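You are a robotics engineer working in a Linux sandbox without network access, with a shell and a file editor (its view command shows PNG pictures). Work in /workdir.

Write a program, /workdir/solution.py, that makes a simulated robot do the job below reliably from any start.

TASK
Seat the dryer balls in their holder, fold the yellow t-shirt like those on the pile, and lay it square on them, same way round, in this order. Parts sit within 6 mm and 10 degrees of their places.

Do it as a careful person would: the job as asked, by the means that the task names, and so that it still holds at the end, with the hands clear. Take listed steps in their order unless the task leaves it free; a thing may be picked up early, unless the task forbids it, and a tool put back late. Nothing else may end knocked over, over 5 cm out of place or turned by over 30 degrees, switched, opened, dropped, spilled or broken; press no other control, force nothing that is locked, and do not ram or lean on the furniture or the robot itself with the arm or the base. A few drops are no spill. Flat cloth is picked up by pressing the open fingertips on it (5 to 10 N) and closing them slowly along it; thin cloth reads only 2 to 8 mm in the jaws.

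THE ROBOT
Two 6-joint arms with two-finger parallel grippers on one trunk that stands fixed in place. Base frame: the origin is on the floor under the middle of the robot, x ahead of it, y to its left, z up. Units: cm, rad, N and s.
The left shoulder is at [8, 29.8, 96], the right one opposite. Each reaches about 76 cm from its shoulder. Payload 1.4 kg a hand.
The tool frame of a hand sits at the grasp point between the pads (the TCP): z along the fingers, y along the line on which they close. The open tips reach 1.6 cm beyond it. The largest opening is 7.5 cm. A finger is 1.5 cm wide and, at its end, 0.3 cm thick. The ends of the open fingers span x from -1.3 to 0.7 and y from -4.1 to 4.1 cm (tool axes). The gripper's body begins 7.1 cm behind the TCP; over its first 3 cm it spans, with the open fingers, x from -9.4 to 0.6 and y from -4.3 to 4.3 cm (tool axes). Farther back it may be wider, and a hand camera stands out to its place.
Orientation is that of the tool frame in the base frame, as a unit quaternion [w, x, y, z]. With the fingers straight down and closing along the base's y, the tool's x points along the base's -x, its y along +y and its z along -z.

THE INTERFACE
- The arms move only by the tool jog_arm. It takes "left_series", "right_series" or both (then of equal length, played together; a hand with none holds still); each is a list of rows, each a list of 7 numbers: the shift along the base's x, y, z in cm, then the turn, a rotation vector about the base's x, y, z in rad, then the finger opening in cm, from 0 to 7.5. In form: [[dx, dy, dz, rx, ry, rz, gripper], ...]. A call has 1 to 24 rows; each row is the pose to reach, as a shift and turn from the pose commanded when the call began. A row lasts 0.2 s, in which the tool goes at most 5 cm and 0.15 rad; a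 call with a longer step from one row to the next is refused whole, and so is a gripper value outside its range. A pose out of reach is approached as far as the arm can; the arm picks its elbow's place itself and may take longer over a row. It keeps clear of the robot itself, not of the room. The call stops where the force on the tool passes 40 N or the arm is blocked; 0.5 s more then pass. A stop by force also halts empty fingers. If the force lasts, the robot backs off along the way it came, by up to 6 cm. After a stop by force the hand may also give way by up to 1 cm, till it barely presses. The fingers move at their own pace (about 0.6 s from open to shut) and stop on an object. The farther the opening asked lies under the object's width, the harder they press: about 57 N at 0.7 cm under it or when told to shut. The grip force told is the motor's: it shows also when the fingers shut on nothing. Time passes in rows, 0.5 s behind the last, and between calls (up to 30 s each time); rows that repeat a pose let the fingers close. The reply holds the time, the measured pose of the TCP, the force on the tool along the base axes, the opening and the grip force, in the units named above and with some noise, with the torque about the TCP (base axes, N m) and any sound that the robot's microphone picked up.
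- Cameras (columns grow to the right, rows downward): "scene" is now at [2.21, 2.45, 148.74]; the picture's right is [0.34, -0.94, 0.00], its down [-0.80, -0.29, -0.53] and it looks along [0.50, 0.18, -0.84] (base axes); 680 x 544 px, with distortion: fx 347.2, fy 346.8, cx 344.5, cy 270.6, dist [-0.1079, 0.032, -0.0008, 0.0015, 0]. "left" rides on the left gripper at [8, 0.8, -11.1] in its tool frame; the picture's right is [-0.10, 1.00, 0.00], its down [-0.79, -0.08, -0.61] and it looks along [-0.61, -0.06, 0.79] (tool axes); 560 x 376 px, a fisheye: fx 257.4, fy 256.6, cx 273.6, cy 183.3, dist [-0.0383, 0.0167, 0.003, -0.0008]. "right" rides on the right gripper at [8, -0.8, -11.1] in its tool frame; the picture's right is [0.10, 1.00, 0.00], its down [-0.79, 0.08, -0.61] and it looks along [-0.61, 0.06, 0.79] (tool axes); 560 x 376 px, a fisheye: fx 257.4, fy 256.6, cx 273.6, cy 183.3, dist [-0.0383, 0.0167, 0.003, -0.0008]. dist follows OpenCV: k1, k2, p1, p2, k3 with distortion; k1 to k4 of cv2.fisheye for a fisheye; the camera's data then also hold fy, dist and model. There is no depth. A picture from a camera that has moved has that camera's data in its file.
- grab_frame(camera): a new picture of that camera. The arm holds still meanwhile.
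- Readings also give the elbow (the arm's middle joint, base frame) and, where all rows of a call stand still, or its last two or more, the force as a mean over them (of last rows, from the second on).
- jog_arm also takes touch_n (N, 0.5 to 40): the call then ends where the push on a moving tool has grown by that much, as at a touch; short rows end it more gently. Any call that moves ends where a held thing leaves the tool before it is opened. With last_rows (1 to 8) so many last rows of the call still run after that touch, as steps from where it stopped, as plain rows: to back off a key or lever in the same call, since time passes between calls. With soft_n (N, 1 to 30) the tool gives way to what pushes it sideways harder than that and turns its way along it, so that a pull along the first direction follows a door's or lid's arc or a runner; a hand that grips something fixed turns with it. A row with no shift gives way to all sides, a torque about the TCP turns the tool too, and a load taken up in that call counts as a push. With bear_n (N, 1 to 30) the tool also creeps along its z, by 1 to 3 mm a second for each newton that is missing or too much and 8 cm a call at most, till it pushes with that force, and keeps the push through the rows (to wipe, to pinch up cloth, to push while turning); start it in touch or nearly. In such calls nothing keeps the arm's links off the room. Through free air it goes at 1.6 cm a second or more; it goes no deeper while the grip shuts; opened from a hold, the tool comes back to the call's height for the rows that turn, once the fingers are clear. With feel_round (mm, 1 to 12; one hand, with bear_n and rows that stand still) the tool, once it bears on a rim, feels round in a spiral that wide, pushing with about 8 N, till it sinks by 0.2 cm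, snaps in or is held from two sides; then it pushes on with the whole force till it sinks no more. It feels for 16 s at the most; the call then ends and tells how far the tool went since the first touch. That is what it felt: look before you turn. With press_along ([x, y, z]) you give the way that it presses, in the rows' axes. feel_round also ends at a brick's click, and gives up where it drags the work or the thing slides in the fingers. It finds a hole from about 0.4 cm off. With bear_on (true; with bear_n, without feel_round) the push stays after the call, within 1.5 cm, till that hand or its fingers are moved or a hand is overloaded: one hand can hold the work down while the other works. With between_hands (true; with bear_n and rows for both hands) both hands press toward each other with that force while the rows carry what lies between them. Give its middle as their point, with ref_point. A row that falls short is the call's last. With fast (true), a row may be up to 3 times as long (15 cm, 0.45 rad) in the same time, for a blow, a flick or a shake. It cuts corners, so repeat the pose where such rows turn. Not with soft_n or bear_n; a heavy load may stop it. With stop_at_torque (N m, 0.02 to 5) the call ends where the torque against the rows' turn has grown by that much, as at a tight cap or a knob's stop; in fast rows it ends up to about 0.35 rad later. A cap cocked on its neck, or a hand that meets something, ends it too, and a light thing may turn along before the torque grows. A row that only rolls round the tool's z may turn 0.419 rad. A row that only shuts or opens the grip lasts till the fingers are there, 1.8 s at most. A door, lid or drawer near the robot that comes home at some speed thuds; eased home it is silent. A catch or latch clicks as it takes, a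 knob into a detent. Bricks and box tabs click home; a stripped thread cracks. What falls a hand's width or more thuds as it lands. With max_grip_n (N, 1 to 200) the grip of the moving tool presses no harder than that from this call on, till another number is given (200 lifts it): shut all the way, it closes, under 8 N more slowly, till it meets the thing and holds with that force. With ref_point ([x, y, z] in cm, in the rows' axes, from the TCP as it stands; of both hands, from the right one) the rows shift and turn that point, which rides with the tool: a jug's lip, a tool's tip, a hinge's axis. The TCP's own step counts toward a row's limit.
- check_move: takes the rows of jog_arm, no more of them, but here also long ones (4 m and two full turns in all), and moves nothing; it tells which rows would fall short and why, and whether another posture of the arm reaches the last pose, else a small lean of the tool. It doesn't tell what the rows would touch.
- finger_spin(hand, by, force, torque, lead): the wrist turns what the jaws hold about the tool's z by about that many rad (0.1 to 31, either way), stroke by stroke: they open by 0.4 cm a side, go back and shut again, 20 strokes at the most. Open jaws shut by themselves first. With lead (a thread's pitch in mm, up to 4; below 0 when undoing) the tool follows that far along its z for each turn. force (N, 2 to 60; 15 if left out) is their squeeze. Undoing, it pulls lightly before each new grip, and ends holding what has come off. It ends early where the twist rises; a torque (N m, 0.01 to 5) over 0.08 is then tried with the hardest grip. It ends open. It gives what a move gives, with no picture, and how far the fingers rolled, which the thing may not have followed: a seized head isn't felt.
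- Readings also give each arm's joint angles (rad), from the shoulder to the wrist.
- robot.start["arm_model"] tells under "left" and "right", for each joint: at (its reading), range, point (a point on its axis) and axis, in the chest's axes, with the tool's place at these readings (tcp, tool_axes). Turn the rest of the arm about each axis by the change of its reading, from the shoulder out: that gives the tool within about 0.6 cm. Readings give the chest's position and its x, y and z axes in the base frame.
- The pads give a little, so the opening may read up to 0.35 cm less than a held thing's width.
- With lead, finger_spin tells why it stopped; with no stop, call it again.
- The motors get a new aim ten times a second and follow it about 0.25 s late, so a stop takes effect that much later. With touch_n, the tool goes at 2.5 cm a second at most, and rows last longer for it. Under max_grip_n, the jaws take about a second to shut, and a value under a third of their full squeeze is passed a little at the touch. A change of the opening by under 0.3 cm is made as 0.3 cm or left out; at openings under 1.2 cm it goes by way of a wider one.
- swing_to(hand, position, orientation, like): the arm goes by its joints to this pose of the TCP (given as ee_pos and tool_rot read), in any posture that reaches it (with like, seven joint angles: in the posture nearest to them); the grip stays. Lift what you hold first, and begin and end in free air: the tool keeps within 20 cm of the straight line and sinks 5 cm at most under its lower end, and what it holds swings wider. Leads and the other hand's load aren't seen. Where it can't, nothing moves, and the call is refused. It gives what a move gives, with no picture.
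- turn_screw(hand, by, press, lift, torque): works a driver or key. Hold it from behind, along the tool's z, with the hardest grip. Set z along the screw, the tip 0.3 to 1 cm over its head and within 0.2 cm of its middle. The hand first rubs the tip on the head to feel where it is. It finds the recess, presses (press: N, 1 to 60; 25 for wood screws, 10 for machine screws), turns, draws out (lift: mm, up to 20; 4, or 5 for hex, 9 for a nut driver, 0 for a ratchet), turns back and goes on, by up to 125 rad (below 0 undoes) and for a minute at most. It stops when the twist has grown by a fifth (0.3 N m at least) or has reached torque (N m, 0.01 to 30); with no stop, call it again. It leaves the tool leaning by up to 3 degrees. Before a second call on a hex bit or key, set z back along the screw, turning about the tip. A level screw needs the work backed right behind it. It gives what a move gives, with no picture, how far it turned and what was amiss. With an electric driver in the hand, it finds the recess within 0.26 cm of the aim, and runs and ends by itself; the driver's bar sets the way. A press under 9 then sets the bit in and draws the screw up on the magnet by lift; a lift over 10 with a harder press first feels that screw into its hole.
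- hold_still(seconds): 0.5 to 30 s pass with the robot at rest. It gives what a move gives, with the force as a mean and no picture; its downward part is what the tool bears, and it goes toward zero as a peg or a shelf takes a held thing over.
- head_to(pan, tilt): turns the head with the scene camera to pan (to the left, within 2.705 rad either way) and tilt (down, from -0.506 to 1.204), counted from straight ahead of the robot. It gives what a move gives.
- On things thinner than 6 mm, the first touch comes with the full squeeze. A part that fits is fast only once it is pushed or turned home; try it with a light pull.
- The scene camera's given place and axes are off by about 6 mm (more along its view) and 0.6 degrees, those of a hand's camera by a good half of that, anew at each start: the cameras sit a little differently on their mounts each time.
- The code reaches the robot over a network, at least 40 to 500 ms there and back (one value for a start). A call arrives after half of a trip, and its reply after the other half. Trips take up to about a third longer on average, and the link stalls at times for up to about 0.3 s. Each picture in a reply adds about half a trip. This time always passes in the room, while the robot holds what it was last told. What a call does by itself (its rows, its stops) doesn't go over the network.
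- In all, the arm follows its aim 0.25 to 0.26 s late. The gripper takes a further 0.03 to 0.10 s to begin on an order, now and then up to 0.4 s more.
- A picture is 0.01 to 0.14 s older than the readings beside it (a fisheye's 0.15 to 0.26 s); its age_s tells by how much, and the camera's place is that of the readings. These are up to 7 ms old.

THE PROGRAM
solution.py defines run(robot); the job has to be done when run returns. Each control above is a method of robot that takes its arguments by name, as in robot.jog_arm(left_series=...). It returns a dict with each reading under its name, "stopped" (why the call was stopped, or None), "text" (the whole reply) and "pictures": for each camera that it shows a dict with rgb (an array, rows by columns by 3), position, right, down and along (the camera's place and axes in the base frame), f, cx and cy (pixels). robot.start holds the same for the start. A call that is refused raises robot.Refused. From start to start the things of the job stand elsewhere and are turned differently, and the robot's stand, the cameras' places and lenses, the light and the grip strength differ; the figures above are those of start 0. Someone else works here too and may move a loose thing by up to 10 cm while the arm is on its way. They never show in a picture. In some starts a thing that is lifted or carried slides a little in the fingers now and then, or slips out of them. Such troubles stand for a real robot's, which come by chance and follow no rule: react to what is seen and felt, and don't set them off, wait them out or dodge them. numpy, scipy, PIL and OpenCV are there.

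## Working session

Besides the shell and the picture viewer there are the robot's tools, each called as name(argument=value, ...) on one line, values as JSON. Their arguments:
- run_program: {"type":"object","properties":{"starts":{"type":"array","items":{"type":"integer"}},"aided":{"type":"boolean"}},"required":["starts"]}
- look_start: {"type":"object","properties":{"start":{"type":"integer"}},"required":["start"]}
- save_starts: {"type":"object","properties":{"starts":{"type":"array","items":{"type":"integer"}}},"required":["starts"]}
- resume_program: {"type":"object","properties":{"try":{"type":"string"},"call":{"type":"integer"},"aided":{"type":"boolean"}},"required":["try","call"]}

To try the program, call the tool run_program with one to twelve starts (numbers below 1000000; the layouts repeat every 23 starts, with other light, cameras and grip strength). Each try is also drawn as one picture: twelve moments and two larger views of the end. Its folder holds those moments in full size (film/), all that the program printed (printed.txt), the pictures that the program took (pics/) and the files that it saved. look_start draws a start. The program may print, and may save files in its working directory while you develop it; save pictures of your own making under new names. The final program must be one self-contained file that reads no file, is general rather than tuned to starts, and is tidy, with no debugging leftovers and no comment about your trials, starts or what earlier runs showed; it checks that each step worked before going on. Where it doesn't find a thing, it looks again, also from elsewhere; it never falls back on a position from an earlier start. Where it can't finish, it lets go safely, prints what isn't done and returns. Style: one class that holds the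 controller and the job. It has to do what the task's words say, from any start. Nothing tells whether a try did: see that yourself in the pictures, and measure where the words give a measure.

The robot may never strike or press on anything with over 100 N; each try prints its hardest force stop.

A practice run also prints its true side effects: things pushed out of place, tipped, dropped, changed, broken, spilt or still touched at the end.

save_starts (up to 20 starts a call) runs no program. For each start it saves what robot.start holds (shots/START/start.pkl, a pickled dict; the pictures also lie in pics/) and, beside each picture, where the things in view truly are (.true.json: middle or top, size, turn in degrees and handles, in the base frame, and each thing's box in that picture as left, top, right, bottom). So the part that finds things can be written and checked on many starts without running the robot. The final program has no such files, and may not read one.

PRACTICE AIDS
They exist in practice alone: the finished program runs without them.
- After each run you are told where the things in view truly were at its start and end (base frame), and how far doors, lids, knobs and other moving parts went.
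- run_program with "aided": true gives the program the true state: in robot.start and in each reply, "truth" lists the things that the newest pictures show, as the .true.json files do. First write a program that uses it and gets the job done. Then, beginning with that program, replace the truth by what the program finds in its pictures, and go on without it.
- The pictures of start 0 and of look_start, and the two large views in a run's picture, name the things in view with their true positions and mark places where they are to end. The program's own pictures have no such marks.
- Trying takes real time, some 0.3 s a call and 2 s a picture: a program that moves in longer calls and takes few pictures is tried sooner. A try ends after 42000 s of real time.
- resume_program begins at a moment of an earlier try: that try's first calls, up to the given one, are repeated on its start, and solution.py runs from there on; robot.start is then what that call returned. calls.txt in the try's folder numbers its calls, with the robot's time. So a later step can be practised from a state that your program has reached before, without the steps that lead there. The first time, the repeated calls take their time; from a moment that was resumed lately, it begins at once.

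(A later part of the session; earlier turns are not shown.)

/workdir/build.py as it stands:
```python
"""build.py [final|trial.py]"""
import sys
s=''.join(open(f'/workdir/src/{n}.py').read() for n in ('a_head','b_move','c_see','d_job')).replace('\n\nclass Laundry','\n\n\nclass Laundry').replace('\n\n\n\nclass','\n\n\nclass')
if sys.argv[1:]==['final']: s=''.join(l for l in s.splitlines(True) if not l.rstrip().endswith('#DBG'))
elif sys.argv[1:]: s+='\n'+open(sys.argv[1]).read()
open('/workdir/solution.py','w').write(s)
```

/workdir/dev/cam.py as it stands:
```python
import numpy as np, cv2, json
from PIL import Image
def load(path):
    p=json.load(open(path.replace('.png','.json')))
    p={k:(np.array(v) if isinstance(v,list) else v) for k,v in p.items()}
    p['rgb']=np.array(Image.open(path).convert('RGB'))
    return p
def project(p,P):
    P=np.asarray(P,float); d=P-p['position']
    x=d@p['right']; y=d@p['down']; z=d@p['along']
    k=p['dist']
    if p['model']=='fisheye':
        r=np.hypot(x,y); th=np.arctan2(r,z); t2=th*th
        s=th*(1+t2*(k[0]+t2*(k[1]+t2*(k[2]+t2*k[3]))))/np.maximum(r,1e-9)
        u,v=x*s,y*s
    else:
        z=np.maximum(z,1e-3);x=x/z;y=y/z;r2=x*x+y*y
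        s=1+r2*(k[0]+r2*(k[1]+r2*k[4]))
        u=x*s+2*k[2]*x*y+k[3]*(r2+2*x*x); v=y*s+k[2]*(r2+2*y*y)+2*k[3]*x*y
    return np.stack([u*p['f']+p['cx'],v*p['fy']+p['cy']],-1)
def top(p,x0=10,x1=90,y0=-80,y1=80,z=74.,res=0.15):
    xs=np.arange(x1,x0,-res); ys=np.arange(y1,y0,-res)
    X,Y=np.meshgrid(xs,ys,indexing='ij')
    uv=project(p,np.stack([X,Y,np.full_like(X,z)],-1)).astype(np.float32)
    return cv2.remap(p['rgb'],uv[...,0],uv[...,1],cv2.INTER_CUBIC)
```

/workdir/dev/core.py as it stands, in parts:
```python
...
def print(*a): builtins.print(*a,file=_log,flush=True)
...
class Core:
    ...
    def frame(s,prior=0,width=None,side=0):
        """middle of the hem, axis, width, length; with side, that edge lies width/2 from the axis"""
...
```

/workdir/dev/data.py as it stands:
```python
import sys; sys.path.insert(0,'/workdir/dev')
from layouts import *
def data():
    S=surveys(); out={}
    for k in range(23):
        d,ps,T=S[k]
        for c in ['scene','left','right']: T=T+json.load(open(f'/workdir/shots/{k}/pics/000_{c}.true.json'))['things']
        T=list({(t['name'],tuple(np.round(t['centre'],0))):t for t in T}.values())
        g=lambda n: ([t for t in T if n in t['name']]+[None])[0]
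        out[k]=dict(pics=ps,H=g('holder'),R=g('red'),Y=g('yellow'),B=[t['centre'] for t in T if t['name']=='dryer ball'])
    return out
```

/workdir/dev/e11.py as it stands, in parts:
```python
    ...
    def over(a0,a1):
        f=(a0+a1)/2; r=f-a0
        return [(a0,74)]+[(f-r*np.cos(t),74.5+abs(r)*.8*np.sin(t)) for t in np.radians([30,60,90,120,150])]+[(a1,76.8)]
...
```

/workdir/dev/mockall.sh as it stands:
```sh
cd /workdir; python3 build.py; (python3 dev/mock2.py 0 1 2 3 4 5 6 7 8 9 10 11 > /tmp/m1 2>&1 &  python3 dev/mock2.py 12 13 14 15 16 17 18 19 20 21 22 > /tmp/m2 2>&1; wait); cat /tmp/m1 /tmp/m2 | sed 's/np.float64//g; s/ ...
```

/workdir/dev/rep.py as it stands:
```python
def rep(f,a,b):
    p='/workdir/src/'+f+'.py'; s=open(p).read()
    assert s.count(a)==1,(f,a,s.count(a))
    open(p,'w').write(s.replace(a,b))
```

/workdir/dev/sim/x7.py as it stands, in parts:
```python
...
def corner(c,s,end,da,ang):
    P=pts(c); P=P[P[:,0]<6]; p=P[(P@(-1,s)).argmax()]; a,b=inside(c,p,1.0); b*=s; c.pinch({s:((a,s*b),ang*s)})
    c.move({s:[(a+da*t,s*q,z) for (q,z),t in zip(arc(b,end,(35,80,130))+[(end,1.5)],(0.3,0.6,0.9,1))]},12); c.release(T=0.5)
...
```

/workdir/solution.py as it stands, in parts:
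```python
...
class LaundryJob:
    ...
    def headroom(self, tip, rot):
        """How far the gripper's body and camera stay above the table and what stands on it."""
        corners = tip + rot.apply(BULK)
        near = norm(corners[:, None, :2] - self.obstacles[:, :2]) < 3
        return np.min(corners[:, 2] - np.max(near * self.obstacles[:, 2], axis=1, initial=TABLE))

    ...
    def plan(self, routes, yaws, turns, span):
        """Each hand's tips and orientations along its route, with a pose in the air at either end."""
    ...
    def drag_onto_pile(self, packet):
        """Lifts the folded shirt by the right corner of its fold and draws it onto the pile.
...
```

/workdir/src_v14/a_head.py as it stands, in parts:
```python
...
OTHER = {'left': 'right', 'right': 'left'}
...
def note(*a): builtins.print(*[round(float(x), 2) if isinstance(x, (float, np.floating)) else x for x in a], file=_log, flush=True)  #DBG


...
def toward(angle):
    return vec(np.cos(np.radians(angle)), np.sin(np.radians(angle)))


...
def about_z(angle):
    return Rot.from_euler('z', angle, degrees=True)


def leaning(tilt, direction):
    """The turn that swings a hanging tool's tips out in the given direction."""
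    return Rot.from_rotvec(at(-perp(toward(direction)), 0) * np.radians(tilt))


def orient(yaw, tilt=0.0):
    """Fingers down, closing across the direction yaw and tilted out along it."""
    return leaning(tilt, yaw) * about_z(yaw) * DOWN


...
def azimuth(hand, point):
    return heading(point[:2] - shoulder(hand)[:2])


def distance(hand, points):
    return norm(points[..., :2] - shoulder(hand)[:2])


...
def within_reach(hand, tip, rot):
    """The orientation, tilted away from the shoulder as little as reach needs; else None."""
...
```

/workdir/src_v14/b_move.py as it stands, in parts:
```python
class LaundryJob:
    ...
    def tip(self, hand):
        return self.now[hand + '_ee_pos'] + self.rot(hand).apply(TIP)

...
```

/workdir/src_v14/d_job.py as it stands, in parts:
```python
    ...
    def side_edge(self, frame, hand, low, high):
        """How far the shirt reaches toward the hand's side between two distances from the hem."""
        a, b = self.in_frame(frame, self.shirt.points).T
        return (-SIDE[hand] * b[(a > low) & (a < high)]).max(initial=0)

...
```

```bash
cd /workdir && python3 - <<'EOF'
import sys
sys.path.insert(0,'/workdir/dev')
from rep import rep
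rep('d_job',"""        if distance('left', ball) < 56:
""","""        if distance('left', ball) < max(56, distance('right', ball)):
""")
rep('d_job',"""        turns = [about_z(angle - first) for angle in (first, *headings)] + [about_z(turn)] * 3
        note('DRAG', spot, goal, 'turn', turn, 'lift', 14.5)  #DBG
""","""        # A hand that has to lean to reach far does so from the pinch on: else it would twist the corner over.
        lean = leaning(np.interp(distance('right', points).max(), (50, 60), (0, 25)), first + 90)
        turns = [about_z(angle - first) * lean for angle in (first, *headings, first + turn, first + turn)]
        turns.append(about_z(turn))
        note('DRAG', spot, goal, 'turn', turn, 'lift', 14.5, 'lean', np.degrees(lean.magnitude()))  #DBG
""")
rep('b_move',"""            first = orient(yaw + swing, tilt)
            if posture""","""            upright = orient(yaw + swing, tilt)
            first = turns[1] * upright
            if posture""")
rep('b_move',"""within_reach(hand, tip, turn * first)""","""within_reach(hand, tip, turn * upright)""")
rep('b_move',"""        tips[1] is where it takes hold; turns tells how the held thing has turned at each tip.""","""        tips[1] is where it takes hold; turns tells how the hand is to be turned at each tip.""")
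rep('b_move',"""            skid = 0.015 * tilt * toward(azimuth(hand, goal))
""","""            ahead = toward(azimuth(hand, goal))
            skid = 0.015 * tilt * max(0, out @ ahead) * ahead
""")
rep('d_job',"""            edges -= dragged if abs(dragged) < 3.5 else 1
""","""            edges -= max(dragged, -1) if abs(dragged) < 3.5 else 1
""")
rep('d_job',"""                dragged = frame.other_edge - self.side_edge(frame, OTHER[side], *parts[side])
""","""                dragged = max(frame.other_edge - self.side_edge(frame, OTHER[side], *parts[side]), -1)
""")
EOF
time bash dev/mockall.sh
```

```text
 0;
 1;
 2;
 3;
 4;
 5;
 6;
 7;
 8;
 9;
 10;
 11;
 12; fold_sideleft stance [(-2, 43, 53), (43, 36, 36)] gap 6.6 cost 116.9;
 13;
 14;
 15; drag_onto_pile NO STANCE [([ 48.2, -11. , 74.3])];
 16;
 17;
 18;
 19;
 20;
 21;
 22;
real	1m39.451s
user	3m4.261s
sys	0m2.933s
```

```bash
cd /workdir && diff -r src src_v14; cat dev/mock2.py; cat /tmp/m2 | head -30
```

```text
diff -r src/b_move.py src_v14/b_move.py
140c140
<         tips[1] is where it takes hold; turns tells how the hand is to be turned at each tip.
---
>         tips[1] is where it takes hold; turns tells how the held thing has turned at each tip.
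146,147c146
<             upright = orient(yaw + swing, tilt)
<             first = turns[1] * upright
---
>             first = orient(yaw + swing, tilt)
150c149
<             rots = [first if k == 1 else within_reach(hand, tip, turn * upright)
---
>             rots = [first if k == 1 else within_reach(hand, tip, turn * first)
259,260c258
<             ahead = toward(azimuth(hand, goal))
<             skid = 0.015 * tilt * max(0, out @ ahead) * ahead
---
>             skid = 0.015 * tilt * toward(azimuth(hand, goal))
diff -r src/d_job.py src_v14/d_job.py
34c34
<         if distance('left', ball) < max(56, distance('right', ball)):
---
>         if distance('left', ball) < 56:
299c299
<             edges -= max(dragged, -1) if abs(dragged) < 3.5 else 1
---
>             edges -= dragged if abs(dragged) < 3.5 else 1
364c364
<                 dragged = max(frame.other_edge - self.side_edge(frame, OTHER[side], *parts[side]), -1)
---
>                 dragged = frame.other_edge - self.side_edge(frame, OTHER[side], *parts[side])
463,467c463,464
<         # A hand that has to lean to reach far does so from the pinch on: else it would twist the corner over.
<         lean = leaning(np.interp(distance('right', points).max(), (50, 60), (0, 25)), first + 90)
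<         turns = [about_z(angle - first) * lean for angle in (first, *headings, first + turn, first + turn)]
<         turns.append(about_z(turn))
<         note('DRAG', spot, goal, 'turn', turn, 'lift', 14.5, 'lean', np.degrees(lean.magnitude()))  #DBG
---
>         turns = [about_z(angle - first) for angle in (first, *headings)] + [about_z(turn)] * 3
>         note('DRAG', spot, goal, 'turn', turn, 'lift', 14.5)  #DBG
"""kinematic stand-in: mock2.py layouts..."""
import pickle,numpy as np,sys,os,builtins,time
sys.path.insert(0,'/workdir/dev')
from data import data
from cam import load
from scipy.spatial.transform import Rotation as Rot
D=data()
def g_toward(a): return np.array([np.cos(np.radians(a)),np.sin(np.radians(a))])
class Refused(Exception): pass
def turned(path,c,c1,a=0):
    p=load('/workdir/runs/'+path+'_scene.png'); R=Rot.from_euler('z',a,degrees=True)
    p['position']=R.apply(p['position']-[*c,0])+[*c1,0]
    for k in('right','down','along'): p[k]=R.apply(p[k])
    return p
class Mock:
    Refused=Refused
    def __init__(s,st,g):
        s.start=pickle.load(open(f'/workdir/shots/{st}/start.pkl','rb')); s.n={k:v for k,v in s.start.items()}; s.g=g; s.st=st; s.tag=''; s.cmd={h:np.array(s.n[h+'_ee_pos']) for h in('left','right')}
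    def check_move(s,**kw): return {'text':'every row is in reach'}
    def jog_arm(s,**kw):
        n=dict(s.n); g=s.g
        for h in('left','right'):
            rows=kw.get(h+'_series')
            if not rows: continue
            assert len(rows)<=24
            p=s.cmd[h];q=n[h+'_tool_rot'];R=Rot.from_quat([*q[1:],q[0]]); pr=np.zeros(7); bad=[]; low=[]
            for r in np.array(rows):
                assert np.linalg.norm(r[:3]-pr[:3])<=5 and (Rot.from_rotvec(r[3:6])*Rot.from_rotvec(pr[3:6]).inv()).magnitude()<=.15 and 0<=r[6]<=7.5,(r,pr,s.tag)
                pr=r; Q=Rot.from_rotvec(r[3:6])*R; tip=p+r[:3]+Q.apply(g['TIP']); m=g['posture'](h,tip,Q)
                if g['trunk_gap'](tip,Q)<0.5: bad.append((np.round(tip),round(g['trunk_gap'](tip,Q),1),'TRUNK'))
                if m[0]<0.0: bad.append((np.round(tip),round(m[0],2)))
                t=tip.copy(); t[2]=max(t[2],74.3); low.append(s.job.headroom(t,Q))
            if bad: print('  UNREACH',s.tag,h,len(bad),min(bad,key=lambda b:b[1]))
            if min(low)<0.8: print('  LOW',s.tag,h,round(min(low),1))
            q=Q.as_quat(); s.cmd[h]=p+pr[:3]; n[h+'_ee_pos']=list(p+pr[:3]+[0,0,max(0,74.3-tip[2])]); n[h+'_tool_rot']=[q[3],*q[:3]]; n[h+'_opening']=4.6 if pr[6]==4.0 and s.tag=='balls' else max(pr[6],.3); N=len(rows)
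        n['t']=round(n['t']+N*.2+.7,1); n['stopped']=None; s.n=n; return n
    def head_to(s,**kw): return s.n
    hold_still=head_to
    def grab_frame(s,camera):
        P=dict(s.start['pictures']); j=s.job; t=s.tag; to=(j.hem,j.lane)
        P['scene']={'turn_heap':lambda:turned('016_start85/pics/042',(44,-4),(j.front+12,j.lane)),
          'shake_out_heap':lambda:turned('016_start85/pics/054',(63,0),(j.front+32,j.lane)),'hang_by_sleeves':lambda:turned('030_start255/pics/200',(56.4,-11),(max(j.edge-.5,26)+21.5,j.lane)),
          'hang_by_hem':lambda:turned('018_start85/pics/078',(66.2,-3.3),to),'fold_sideleft':lambda:turned('018_start85/pics/094',(66.2,-3.3),to),
          'fold_cornerleft':lambda:turned('018_start85/pics/094',(66.2,-3.3),to),'fold_sideright':lambda:turned('015_start85/pics/106',(66.5,-3.3),to),
          'fold_cornerright':lambda:turned('015_start85/pics/106',(66.5,-3.3),to),'fold_in_half':lambda:turned('030_start255/pics/271',(59.5,-13.5),(max(57,j.edge+23),j.lane)) if s.n["left_opening"]==2 else turned('015_start85/pics/106',(66.5,-3.3),to),
          'drag_onto_pile':lambda:turned('021_start85/pics/142',(47.6,-49.7),j.pile.centre+2*g_toward(j.pile.yaw-45),j.pile.yaw+40)}.get(t,lambda:D[s.st]['pics'][0])()
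        return {'pictures':P}
for st in map(int,sys.argv[1:]):
    g={}; exec(open('/workdir/solution.py').read(),g)
    if not os.environ.get('V'): g['note']=lambda *a: print(' ',m.tag,*[round(float(x),1) if isinstance(x,float) else x for x in a]) if a[0] in('FAILED','  NOT THERE','  NO STANCE') or a[0]=='  stance' and (a[-1]>95 or a[-3]<2.5 or 'drag' in m.tag and a[-1]>15) else None
    g['START']=0
    print('==',st); m=Mock(st,g); J=g['LaundryJob']; j=m.job=J(m)
    for name in 'turn_heap shake_out_heap hang_by_sleeves hang_by_hem fold_side fold_in_half drag_onto_pile'.split():
        def w(*a,f=getattr(j,name),name=name,**k):
            m.tag=name+(('left' if m.tag=='hang_by_hem' else 'right') if name in('fold_side',) else ''); r=f(*a,**k)
            if name=='shake_out_heap': m.tag=name
            return r
        setattr(j,name,w)
    se=j.side_edge
    j.side_edge=lambda f,h,lo,hi: 8.4 if (lo,hi) in((1,7),(24,32)) else 15 if (lo,hi)==(24,30) else se(f,h,lo,hi)
    def ls(o=j.look_at_stack):
        p=o(); p.off=2*g_toward(j.pile.yaw-45); p.askew=0; p.length=p.width=19; return p
    j.look_at_stack=ls
    def sl(spots,yaws,way,*a,f=j.slide):
        f(spots,yaws,way,*a); j.hem+=way[0]; j.lane+=way[1]
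    j.slide=sl
    def balls():
        j.survey(); m.tag='balls'; j.ball_in_view=lambda p,place: place; j.holder_in_view=lambda p: j.holder; B=j.find_loose_balls()
        for k,b in enumerate(B):
            j.find_loose_balls=lambda:[b]
            j.fetch_ball(); j.seat_ball(k); j.park('left','right')
        m.tag=''; j.survey=lambda:(j.park('left','right'),j.look())
    j.seat_balls=balls; t=time.time()
    j.run(); print(m.n['t'],'cpu',round(time.time()-t))
== 12
  fold_sideleft   stance [(-2, 43, 53), (43, 36, 36)] gap 6.6 cost 116.9
Done.
416.6 cpu 7
== 13
Done.
400.5 cpu 8
== 14
Done.
392.0 cpu 8
== 15
  drag_onto_pile   NO STANCE [array([ 48.2, -11. ,  74.3])]
Done.
390.6 cpu 8
== 16
Done.
393.5 cpu 8
== 17
Done.
388.9 cpu 8
== 18
Done.
386.7 cpu 8
== 19
Done.
392.4 cpu 8
== 20
Done.
362.1 cpu 8
== 21
```

```bash
cd /workdir && V=1 python3 dev/mock2.py 15 2>&1 | tail -20 | cut -c1-220; for s in 1 2 5 0; do V=1 python3 dev/mock2.py $s 2>&1 | grep -A3 -E 'tow bend' | cut -c1-200; done; cat log.txt 2>/dev/null | tail -3
```

```text
  stance [(60, 0, 0)] gap 99 cost 0.0
  shift right no edge
  touch right [ 48.4 -50.6  74.4] target [ 48.4 -50.6  74.4] goal [ 48.4 -50.6] [-0.2, -0.9, -0.4]
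  closed right 357.5 [ 48.4 -50.6  74.3] [-0.2, -0.9, -0.4] 0.3
  drawn True 360.6 [(array([ 46.7, -49.6,  79.3]), 0.3, [-0.2, -0.9, -0.4])]
LOOK 367.2 6 area 329 []
  packet [ 59.8 -54.3] 27.3 L 19.0 W 20.25 fill 0.85
WATCH [-0.8  0.8] 12.3 19.0 20.25
PULL left [ 48.4 -50.6] [ 46.7 -49.6]
  stance [(60, 0, 0)] gap 99 cost 0.0
  shift right no edge
  touch right [ 48.4 -50.6  74.4] target [ 48.4 -50.6  74.4] goal [ 48.4 -50.6] [-0.2, -0.9, -0.4]
  closed right 380.9 [ 48.4 -50.6  74.3] [-0.2, -0.9, -0.4] 0.3
  drawn True 384.0 [(array([ 46.7, -49.6,  79.3]), 0.3, [-0.2, -0.9, -0.4])]
LOOK 390.6 6 area 329 []
  packet [ 59.8 -54.3] 27.3 L 19.0 W 20.25 fill 0.85
WATCH [-0.8  0.8] 12.3 19.0 20.25
RESULT [ 1.4 -1.4] 0 19 19
Done.
390.6 cpu 6
  tow bend 4 0.4 ok True len 44.58 max x 54.67 r 58.35
DRAG [ 43. -29.] [ 48.1 -73.6] turn 81.49 lift 14.5 lean 20.44
  stance [(-101, 20, 33)] gap 99 cost 0.0
  shift right [0. 0.] + [0.  0.2] n 169 cost 0.64
  tow bend 22 0.24 ok False len 39.24 max x 71.89 r 69.17
DRAG [ 54.2 -30.8] [ 59.2 -60.5] turn -26.64 lift 14.5 lean 25.0
  stance [(-19, 25, 36)] gap 99 cost 0.0
  shift right [0. 0.] + [0. 0.] n 150 cost 0.8
  tow bend 22 0.24 ok False len 51.05 max x 80.47 r 75.14
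DRAG [ 54.2 -26.6] [ 58.4 -42.2] turn -54.99 lift 14.5 lean 25.0
  stance [(-24, 25, 15)] gap 99 cost 0.0
  shift right no edge
  tow bend 22 0.32 ok True len 44.67 max x 73.27 r 68.39
DRAG [50.6 -6.8] [ 54.  -25.4] turn -39.59 lift 14.5 lean 25.0
  stance [(-25, 25, 0)] gap 99 cost 0.0
  shift right [0. 0.] + [0.8 1. ] n 206 cost 0.17
```

```bash
cd /workdir && V=1 python3 dev/mock2.py 15 2>&1 | grep -B3 -A4 -E 'tow bend' | cut -c1-220; grep -h -A2 -E 'tow bend' runs/05[01]_start*/log.txt | grep -v '^--' | cut -c1-110 | paste - - - | sed 's/  */ /g' | cut -c1-230
```

```text
  down [40.  14.3 76. ] want [40.  14.3 76. ] tilt 21.0 [-0.2, -0.9, -0.4] 4.6
LOOK 320.4 5 area 302 []
  packet [ 56.7 -12.7] -43.76 L 23.95 W 17.76 fill 0.71
  tow bend 10 0.4 ok True len 62.3 max x 71.23 r 67.34
DRAG [ 48.2 -11. ] [ 57.4 -60.6] turn 58.76 lift 14.5 lean 25.0
  NO STANCE [array([ 48.2, -11. ,  74.3])]
LOOK 320.4 5 area 368 []
  packet [ 63.4 -53.5] 27.4 L 20.07 W 21.49 fill 0.85
 tow bend 4 0.4 ok True len 59.84 max x 52.97 r 59.2	DRAG [ 45.4 -10.4] [ 49.2 -75.3] turn 29.3 lift 14.5	 stance [(-41, 0, 33)] gap 99 cost 0.0
 tow bend 16 0.24 ok True len 63.35 max x 73.49 r 68.15	DRAG [43.8 -6.8] [ 53.8 -44.4] turn -14.77 lift 14.5	 stance [(-56, 0, 6)] gap 99 cost 0.0
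 tow bend 4 0.4 ok True len 62.25 max x 53.97 r 52.94	DRAG [ 45.2 -14. ] [ 33.8 -71.9] turn -8.61 lift 14.5	 stance [(-41, 0, 15)] gap 99 cost 0.0
 tow bend 4 0.4 ok True len 29.75 max x 50.13 r 44.26	DRAG [ 45.4 -15.2] [ 42.2 -48.3] turn 21.48 lift 14.5	 stance [(-46, 0, 0)] gap 99 cost 0.0
 tow bend 4 0.4 ok True len 52.75 max x 64.22 r 58.23	DRAG [44.4 -5.6] [ 47.1 -46.5] turn -5.59 lift 14.5	 stance [(-41, 0, 0)] gap 99 cost 0.0
 tow bend 4 0.4 ok True len 60.73 max x 69.64 r 65.35	DRAG [45. -9.4] [ 57.4 -61.9] turn 11.97 lift 14.5	 stance [(-43, 0, 33)] gap 99 cost 0.0
 tow bend 4 0.4 ok True len 58.14 max x 62.57 r 58.04	DRAG [ 46.2 -12. ] [ 40.1 -54. ] turn -25.27 lift 14.5	 stance [(-41, 0, 0)] gap 99 cost 0.0
 tow bend 4 0.4 ok True len 51.06 max x 62.09 r 56.23	DRAG [45. -9.2] [ 43.3 -47.6] turn -7.13 lift 14.5	 stance [(-46, 0, 0)] gap 99 cost 0.0
 tow bend 4 0.4 ok True len 50.94 max x 64.11 r 58.11	DRAG [46.2 -3.8] [ 49.9 -47.6] turn 8.43 lift 14.5	 stance [(-46, 0, 3)] gap 99 cost 0.0
 tow bend 4 0.4 ok True len 52.63 max x 52.69 r 49.29	DRAG [44.6 -6.2] [ 45.4 -62.4] turn 25.27 lift 14.5	 stance [(-45, 0, 15)] gap 99 cost 0.0
 tow bend 4 0.4 ok True len 51.87 max x 57.55 r 53.33	DRAG [ 45. -10.] [ 47.4 -61.9] turn 24.83 lift 14.5	 stance [(-52, 0, 12)] gap 99 cost 0.0
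 tow bend 4 0.4 ok True len 35.33 max x 54.52 r 49.57	DRAG [44.8 -6.4] [ 42.4 -39.6] turn 6.17 lift 14.5	 stance [(-40, 0, 0)] gap 99 cost 0.0
 tow bend 4 0.4 ok True len 55.99 max x 54.21 r 61.68	DRAG [ 45. -15.6] [ 51.9 -76.4] turn 44.37 lift 14.5	 stance [(-52, 0, 39)] gap 99 cost 0.0
 tow bend 22 0.4 ok True len 64.45 max x 71.78 r 68.18	DRAG [ 44.4 -11. ] [ 56.5 -62.5] turn 0.87 lift 14.5	 stance [(-55, 0, 33)] gap 99 cost 0.0
 tow bend 4 0.4 ok True len 49.88 max x 53.47 r 54.03	DRAG [ 44.6 -11.4] [ 50.1 -65.7] turn 32.89 lift 14.5	 stance [(-44, 0, 21)] gap 99 cost 0.0
 tow bend 4 0.4 ok True len 60.7 max x 56.47 r 51.32	DRAG [44.6 -4.4] [ 38.2 -60.4] turn 1.84 lift 14.5	 stance [(-49, 0, 0)] gap 99 cost 0.0
 tow bend 4 0.4 ok True len 33.42 max x 51.68 r 45.68	DRAG [ 43.6 -14.4] [ 42.7 -49. ] turn 25.28 lift 14.5	 stance [(-52, 0, 0)] gap 99 cost 0.0
 tow bend 4 0.4 ok True len 62.52 max x 69.44 r 65.17	DRAG [44.2 -8.4] [ 56.4 -61.8] turn 15.64 lift 14.5	 stance [(-49, 0, 33)] gap 99 cost 0.0
 tow bend 4 0.4 ok True len 59.68 max x 63.55 r 58.76	DRAG [ 46. -10.] [ 41. -53.] turn -29.47 lift 14.5	 stance [(-36, 0, 0)] gap 99 cost 0.0
 tow bend 4 0.4 ok True len 49.54 max x 61.65 r 55.66	DRAG [43.8 -6.8] [ 45.6 -46.6] turn -3.9 lift 14.5	 stance [(-40, 0, 0)] gap 99 cost 0.0
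 tow bend 4 0.4 ok True len 47.72 max x 64.6 r 58.6	DRAG [43.6 -7.4] [ 52.3 -45.5] turn 9.72 lift 14.5	 stance [(-41, 0, 6)] gap 99 cost 0.0
 tow bend 4 0.4 ok True len 62.29 max x 66.78 r 62.13	DRAG [45.4 -8.2] [ 47.4 -57.3] turn -5.02 lift 14.5	 stance [(-48, 0, 12)] gap 99 cost 0.0
 tow bend 4 0.4 ok True len 41.58 max x 55.54 r 50.91	DRAG [44.6 -1.8] [ 42.5 -40.8] turn 8.04 lift 14.5	 stance [(-44, 0, 0)] gap 99 cost 0.0
```

```bash
cd /workdir && python3 - <<'EOF'
import sys
sys.path.insert(0,'/workdir/dev')
from rep import rep
rep('d_job',"""    def drag_onto_pile(self, packet):
        \"\"\"Lifts the folded shirt by the right corner of its fold and draws it onto the pile.

        It aims a little short of the place, since pulling can only bring the shirt nearer to a corner.
""","""    def drag_onto_pile(self, packet, far_tilt):
        \"\"\"Lifts the folded shirt by the right corner of its fold and draws it onto the pile.

        It aims a little short of the place, since pulling can only bring the shirt nearer to a corner.
        Where the way leads far out, the hand leans from the pinch on, so as not to twist the corner later.
""")
rep('d_job',"""        # A hand that has to lean to reach far does so from the pinch on: else it would twist the corner over.
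        lean = leaning(np.interp(distance('right', points).max(), (50, 60), (0, 25)), first + 90)
""","""        lean = leaning(np.interp(distance('right', points).max(), (50, 60), (0, far_tilt)), first + 90)
""")
rep('d_job',"""        for yaw in (0, self.pile.yaw / 2, self.pile.yaw / 2):
""","""        for yaw, far_tilt in ((0, 25), (self.pile.yaw / 2, 0), (self.pile.yaw / 2, 0)):
""")
rep('d_job',"self.drag_onto_pile(packet):","self.drag_onto_pile(packet, far_tilt):")
EOF
python3 build.py
cat > dev/towplan.py <<'EOF'
import re,glob,sys,numpy as np,pickle
from types import SimpleNamespace as NS
g={}; exec(open('/workdir/solution.py').read(),g); g['note']=lambda *a:None
num=lambda s:[float(x) for x in re.findall(r'-?\d+\.?\d*(?:e-?\d+)?',s)]
class R:
    start=pickle.load(open('/workdir/shots/0/start.pkl','rb'))
    def check_move(s,**k): return {'text':'ok'}
for f in sorted(sum((glob.glob(f'/workdir/runs/{r}_start*/log.txt') for r in sys.argv[1:]),[])):
    L=open(f).read().splitlines(); ks=[k for k,l in enumerate(L) if l.startswith('DRAG')]
    if not ks: continue
    k=ks[0]; sv=num([l for l in L[:k] if l.startswith('SURVEY')][-1]); pk=num([l for l in L[:k] if l.startswith('  packet')][-1]); d=num(L[k])
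    j=g['LaundryJob'](R()); j.edge=sv[2]; j.holder=NS(centre=np.array(sv[3:5]),yaw=sv[5]); j.pile=NS(centre=np.array(sv[7:9]),yaw=sv[9])
    P,G,lv=g['placed'],g['grid'],g['level']
    j.obstacles=np.r_[lv(P(G(1,.125)*(10,3.6),j.holder.centre,j.holder.yaw),79.3),lv(P(G(1,.25)*(9.5,8.8),j.pile.centre,j.pile.yaw),78.1)]
    j.inside=lambda p,dd:np.array(d[:2])
    def grasp(routes,yaws,turns,width,roll):
        tips,rots=j.plan(routes,yaws,turns,30)
        if not rots: print(f[14:27],'NO STANCE'); return
        r=rots['right']; T=tips['right']
        rel=[(r[i]*(turns[i-1]*turns[0].inv()*r[1]).inv()).magnitude() for i in range(1,len(r)-1)]
        print(f[14:27],'L%2d'%(int(f.split('start')[1].split('/')[0])%23),'r %.0f'%g['distance']('right',T).max(),'tilts',[round(g['tilt_of'](x)) for x in r[1:-1]],'extra',round(np.degrees(max(rel))),'head',round(min(j.headroom(t,x) for t,x in zip(T[1:],r[1:])),1),'step',round(max(np.degrees((a*b.inv()).magnitude()) for a,b in zip(r[1:-1],r[2:-1]))))
    j.grasp=grasp
    j.drag_onto_pile(NS(origin=np.array(pk[:2]),yaw=pk[2],length=pk[3],width=pk[4]),25)
EOF
python3 dev/towplan.py 047 048 049 050 051 2>&1 | sort -k2,3
```

```text
047_start460/ L 0 r 68 tilts [25, 25, 25, 25, 34, 42, 50, 56, 51, 40, 30, 28, 26, 25, 0] extra 33 head 6.6 step 32
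049_start506/ L 0 r 68 tilts [25, 25, 25, 31, 39, 48, 53, 56, 49, 40, 29, 27, 25, 25, 0] extra 33 head 6.7 step 31
048_start484/ L 1 r 66 tilts [25, 25, 25, 25, 25, 25, 25, 25, 25, 30, 35, 43, 44, 46, 45] extra 45 head 6.4 step 22
050_start507/ L 1 r 63 tilts [24, 24, 24, 24, 24, 24, 24, 24, 24, 29, 32, 37, 37, 37, 36] extra 36 head 6.8 step 24
051_start530/ L 1 r 65 tilts [25, 25, 25, 25, 25, 25, 25, 25, 25, 33, 38, 41, 41, 44, 42] extra 42 head 6.5 step 25
047_start462/ L 2 r 69 tilts [25, 25, 25, 25, 25, 28, 36, 44, 52, 58, 54, 43, 38, 33, 27] extra 36 head 6.5 step 37
049_start508/ L 2 r 68 tilts [25, 25, 25, 25, 25, 33, 41, 46, 52, 56, 52, 43, 39, 34, 33] extra 33 head 6.5 step 33
051_start531/ L 2 r 68 tilts [25, 25, 25, 25, 25, 33, 41, 49, 55, 56, 52, 43, 39, 36, 33] extra 33 head 6.5 step 33
047_start463/ L 3 r 62 tilts [25, 25, 25, 25, 25, 28, 33, 39, 42, 40, 31, 25, 25, 25, 9] extra 18 head 6.5 step 35
049_start509/ L 3 r 61 tilts [25, 25, 25, 25, 25, 28, 33, 36, 39, 37, 31, 25, 25, 25, 9] extra 15 head 6.5 step 32
047_start464/ L 4 r 55 tilts [7, 7, 7, 7, 7, 10, 12, 15, 18, 21, 21, 21, 21, 18, 21] extra 21 head 8.8 step 24
049_start510/ L 4 r 56 tilts [8, 8, 8, 8, 8, 8, 8, 11, 14, 17, 19, 22, 23, 22, 21] extra 21 head 8.8 step 22
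051_start533/ L 4 r 57 tilts [10, 10, 10, 10, 10, 10, 10, 13, 16, 19, 22, 25, 25, 24, 24] extra 24 head 8.7 step 22
048_start488/ L 5 r 68 tilts [25, 25, 25, 25, 25, 33, 41, 49, 55, 54, 40, 30, 29, 25, 9] extra 33 head 6.5 step 34
050_start511/ L 5 r 68 tilts [25, 25, 25, 25, 28, 36, 44, 49, 55, 54, 43, 30, 29, 25, 9] extra 33 head 6.5 step 32
047_start466/ L 6 r 60 tilts [25, 25, 25, 25, 25, 27, 33, 36, 39, 36, 31, 25, 25, 25, 15] extra 15 head 6.6 step 29
049_start512/ L 6 r 56 tilts [15, 15, 15, 15, 15, 21, 24, 27, 30, 30, 27, 21, 18, 15, 15] extra 15 head 8.5 step 26
047_start467/ L 7 r 51 tilts [2, 2, 2, 11, 11, 14, 17, 17, 17, 17, 11, 2, 2, 2, 0] extra 15 head 9.0 step 27
049_start513/ L 7 r 52 tilts [4, 4, 4, 13, 13, 16, 19, 19, 19, 19, 13, 4, 4, 4, 0] extra 15 head 8.9 step 26
051_start536/ L 7 r 51 tilts [3, 3, 3, 9, 12, 15, 15, 18, 18, 18, 12, 6, 3, 3, 0] extra 15 head 9.0 step 29
047_start468/ L 8 r 56 tilts [15, 15, 15, 15, 15, 15, 18, 23, 26, 29, 27, 24, 21, 18, 18] extra 18 head 8.5 step 30
048_start491/ L 8 r 56 tilts [16, 16, 16, 16, 16, 16, 18, 24, 27, 30, 28, 25, 22, 19, 18] extra 18 head 8.4 step 29
050_start514/ L 8 r 54 tilts [9, 9, 9, 9, 9, 12, 15, 21, 24, 24, 21, 18, 15, 12, 12] extra 15 head 8.7 step 28
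047_start469/ L 9 r 55 tilts [14, 14, 14, 14, 20, 23, 26, 28, 28, 29, 26, 23, 20, 17, 15] extra 15 head 8.5 step 23
049_start515/ L 9 r 57 tilts [18, 18, 18, 18, 21, 27, 29, 32, 32, 29, 27, 24, 21, 18, 15] extra 15 head 8.2 step 21
047_start470/ L10 r 51 tilts [4, 4, 4, 12, 19, 19, 19, 16, 10, 4, 4, 4, 4, 4, 0] extra 15 head 9.0 step 24
049_start516/ L10 r 50 tilts [0, 0, 0, 9, 15, 15, 15, 9, 3, 0, 0, 0, 0, 0, 0] extra 15 head 9.0 step 21
049_start517/ L11 r 46 tilts [0, 0, 0, 3, 6, 6, 6, 6, 6, 3, 0, 0, 0, 0, 0] extra 6 head 9.0 step 26
048_start495/ L12 r 44 tilts [0, 0, 0, 0, 0, 3, 3, 3, 3, 0, 0, 0, 0, 0, 0] extra 3 head 4.9 step 14
050_start518/ L12 r 45 tilts [0, 0, 0, 0, 0, 3, 6, 6, 3, 3, 0, 0, 0, 0, 0] extra 6 head 9.0 step 15
051_start541/ L12 r 46 tilts [0, 0, 0, 0, 0, 6, 6, 6, 6, 3, 0, 0, 0, 0, 0] extra 6 head 9.0 step 17
048_start496/ L13 r 60 tilts [25, 25, 25, 25, 25, 31, 36, 39, 39, 34, 25, 25, 25, 25, 0] extra 15 head 6.5 step 29
050_start519/ L13 r 59 tilts [22, 22, 22, 22, 22, 28, 34, 37, 37, 31, 22, 22, 22, 22, 0] extra 15 head 7.1 step 27
047_start474/ L14 r 52 tilts [6, 6, 6, 11, 21, 21, 21, 21, 18, 15, 9, 6, 6, 6, 0] extra 15 head 9.0 step 21
049_start520/ L14 r 47 tilts [0, 0, 0, 3, 6, 9, 9, 9, 6, 6, 3, 0, 0, 0, 0] extra 9 head 9.0 step 17
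050_start543/ L14 r 50 tilts [1, 1, 1, 7, 13, 16, 16, 16, 13, 10, 4, 1, 1, 1, 0] extra 15 head 9.0 step 18
051_start566/ L14 r 51 tilts [2, 2, 5, 11, 17, 17, 17, 17, 14, 8, 2, 2, 2, 2, 0] extra 15 head 9.1 step 21
048_start498/ L15 r 63 tilts [25, 25, 25, 25, 25, 28, 33, 39, 41, 45, 45, 40, 40, 37, 39] extra 39 head 6.5 step 28
050_start521/ L15 r 66 tilts [25, 25, 25, 25, 25, 33, 38, 47, 50, 51, 49, 40, 40, 37, 36] extra 36 head 6.5 step 31
051_start544/ L15 r 65 tilts [25, 25, 25, 25, 25, 30, 36, 44, 47, 48, 46, 37, 34, 31, 33] extra 33 head 6.5 step 31
048_start499/ L16 r 60 tilts [25, 25, 25, 25, 25, 28, 30, 36, 39, 34, 25, 25, 25, 25, 0] extra 15 head 6.5 step 33
050_start522/ L16 r 59 tilts [22, 22, 22, 22, 22, 25, 30, 36, 36, 31, 22, 22, 22, 22, 0] extra 15 head 7.3 step 30
051_start545/ L16 r 59 tilts [21, 21, 21, 21, 21, 27, 30, 35, 36, 30, 21, 21, 21, 21, 0] extra 15 head 7.4 step 29
047_start477/ L17 r 52 tilts [5, 5, 5, 8, 11, 11, 14, 17, 20, 20, 17, 8, 5, 5, 0] extra 15 head 8.9 step 32
049_start523/ L17 r 49 tilts [0, 0, 3, 9, 9, 9, 12, 15, 15, 12, 9, 3, 0, 0, 0] extra 15 head 9.0 step 27
048_start501/ L18 r 56 tilts [14, 14, 14, 14, 17, 23, 26, 29, 29, 23, 17, 14, 14, 14, 0] extra 15 head 8.5 step 24
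050_start524/ L18 r 57 tilts [18, 18, 18, 18, 20, 26, 29, 32, 32, 27, 18, 18, 18, 18, 0] extra 15 head 8.3 step 27
051_start547/ L18 r 56 tilts [14, 14, 14, 14, 20, 23, 26, 28, 29, 23, 17, 14, 14, 14, 0] extra 15 head 8.5 step 25
048_start502/ L19 r 59 tilts [22, 22, 22, 22, 22, 28, 33, 36, 36, 34, 25, 22, 22, 22, 6] extra 15 head 7.2 step 25
050_start525/ L19 r 59 tilts [22, 22, 22, 22, 25, 31, 34, 37, 37, 31, 25, 22, 22, 22, 6] extra 15 head 7.3 step 27
051_start548/ L19 r 59 tilts [22, 22, 22, 22, 22, 27, 33, 36, 36, 33, 28, 22, 22, 22, 9] extra 15 head 7.3 step 25
048_start503/ L20 r 52 tilts [2, 2, 2, 8, 11, 11, 14, 14, 17, 17, 17, 17, 14, 14, 15] extra 15 head 9.0 step 25
050_start526/ L20 r 51 tilts [0, 0, 0, 6, 6, 9, 9, 12, 12, 15, 15, 15, 15, 12, 12] extra 15 head 9.0 step 24
047_start481/ L21 r 64 tilts [25, 25, 25, 25, 25, 31, 36, 41, 47, 45, 37, 25, 25, 25, 12] extra 24 head 6.5 step 35
049_start527/ L21 r 64 tilts [25, 25, 25, 25, 25, 30, 36, 44, 47, 45, 40, 28, 25, 25, 15] extra 24 head 6.5 step 34
051_start550/ L21 r 62 tilts [25, 25, 25, 25, 25, 31, 36, 39, 42, 40, 31, 25, 25, 25, 9] extra 18 head 6.5 step 32
048_start505/ L22 r 52 tilts [5, 5, 5, 8, 11, 14, 17, 20, 20, 20, 20, 17, 14, 11, 12] extra 15 head 8.9 step 24
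050_start528/ L22 r 54 tilts [10, 10, 10, 10, 13, 16, 19, 22, 25, 25, 25, 22, 19, 16, 18] extra 18 head 8.7 step 26
```

```bash
cd /workdir && python3 build.py && python3 dev/mock2.py 15 2>&1 | tail -4
```

```text
== 15
  drag_onto_pile   NO STANCE [array([ 48.2, -11. ,  74.3])]
Done.
390.6 cpu 6
```

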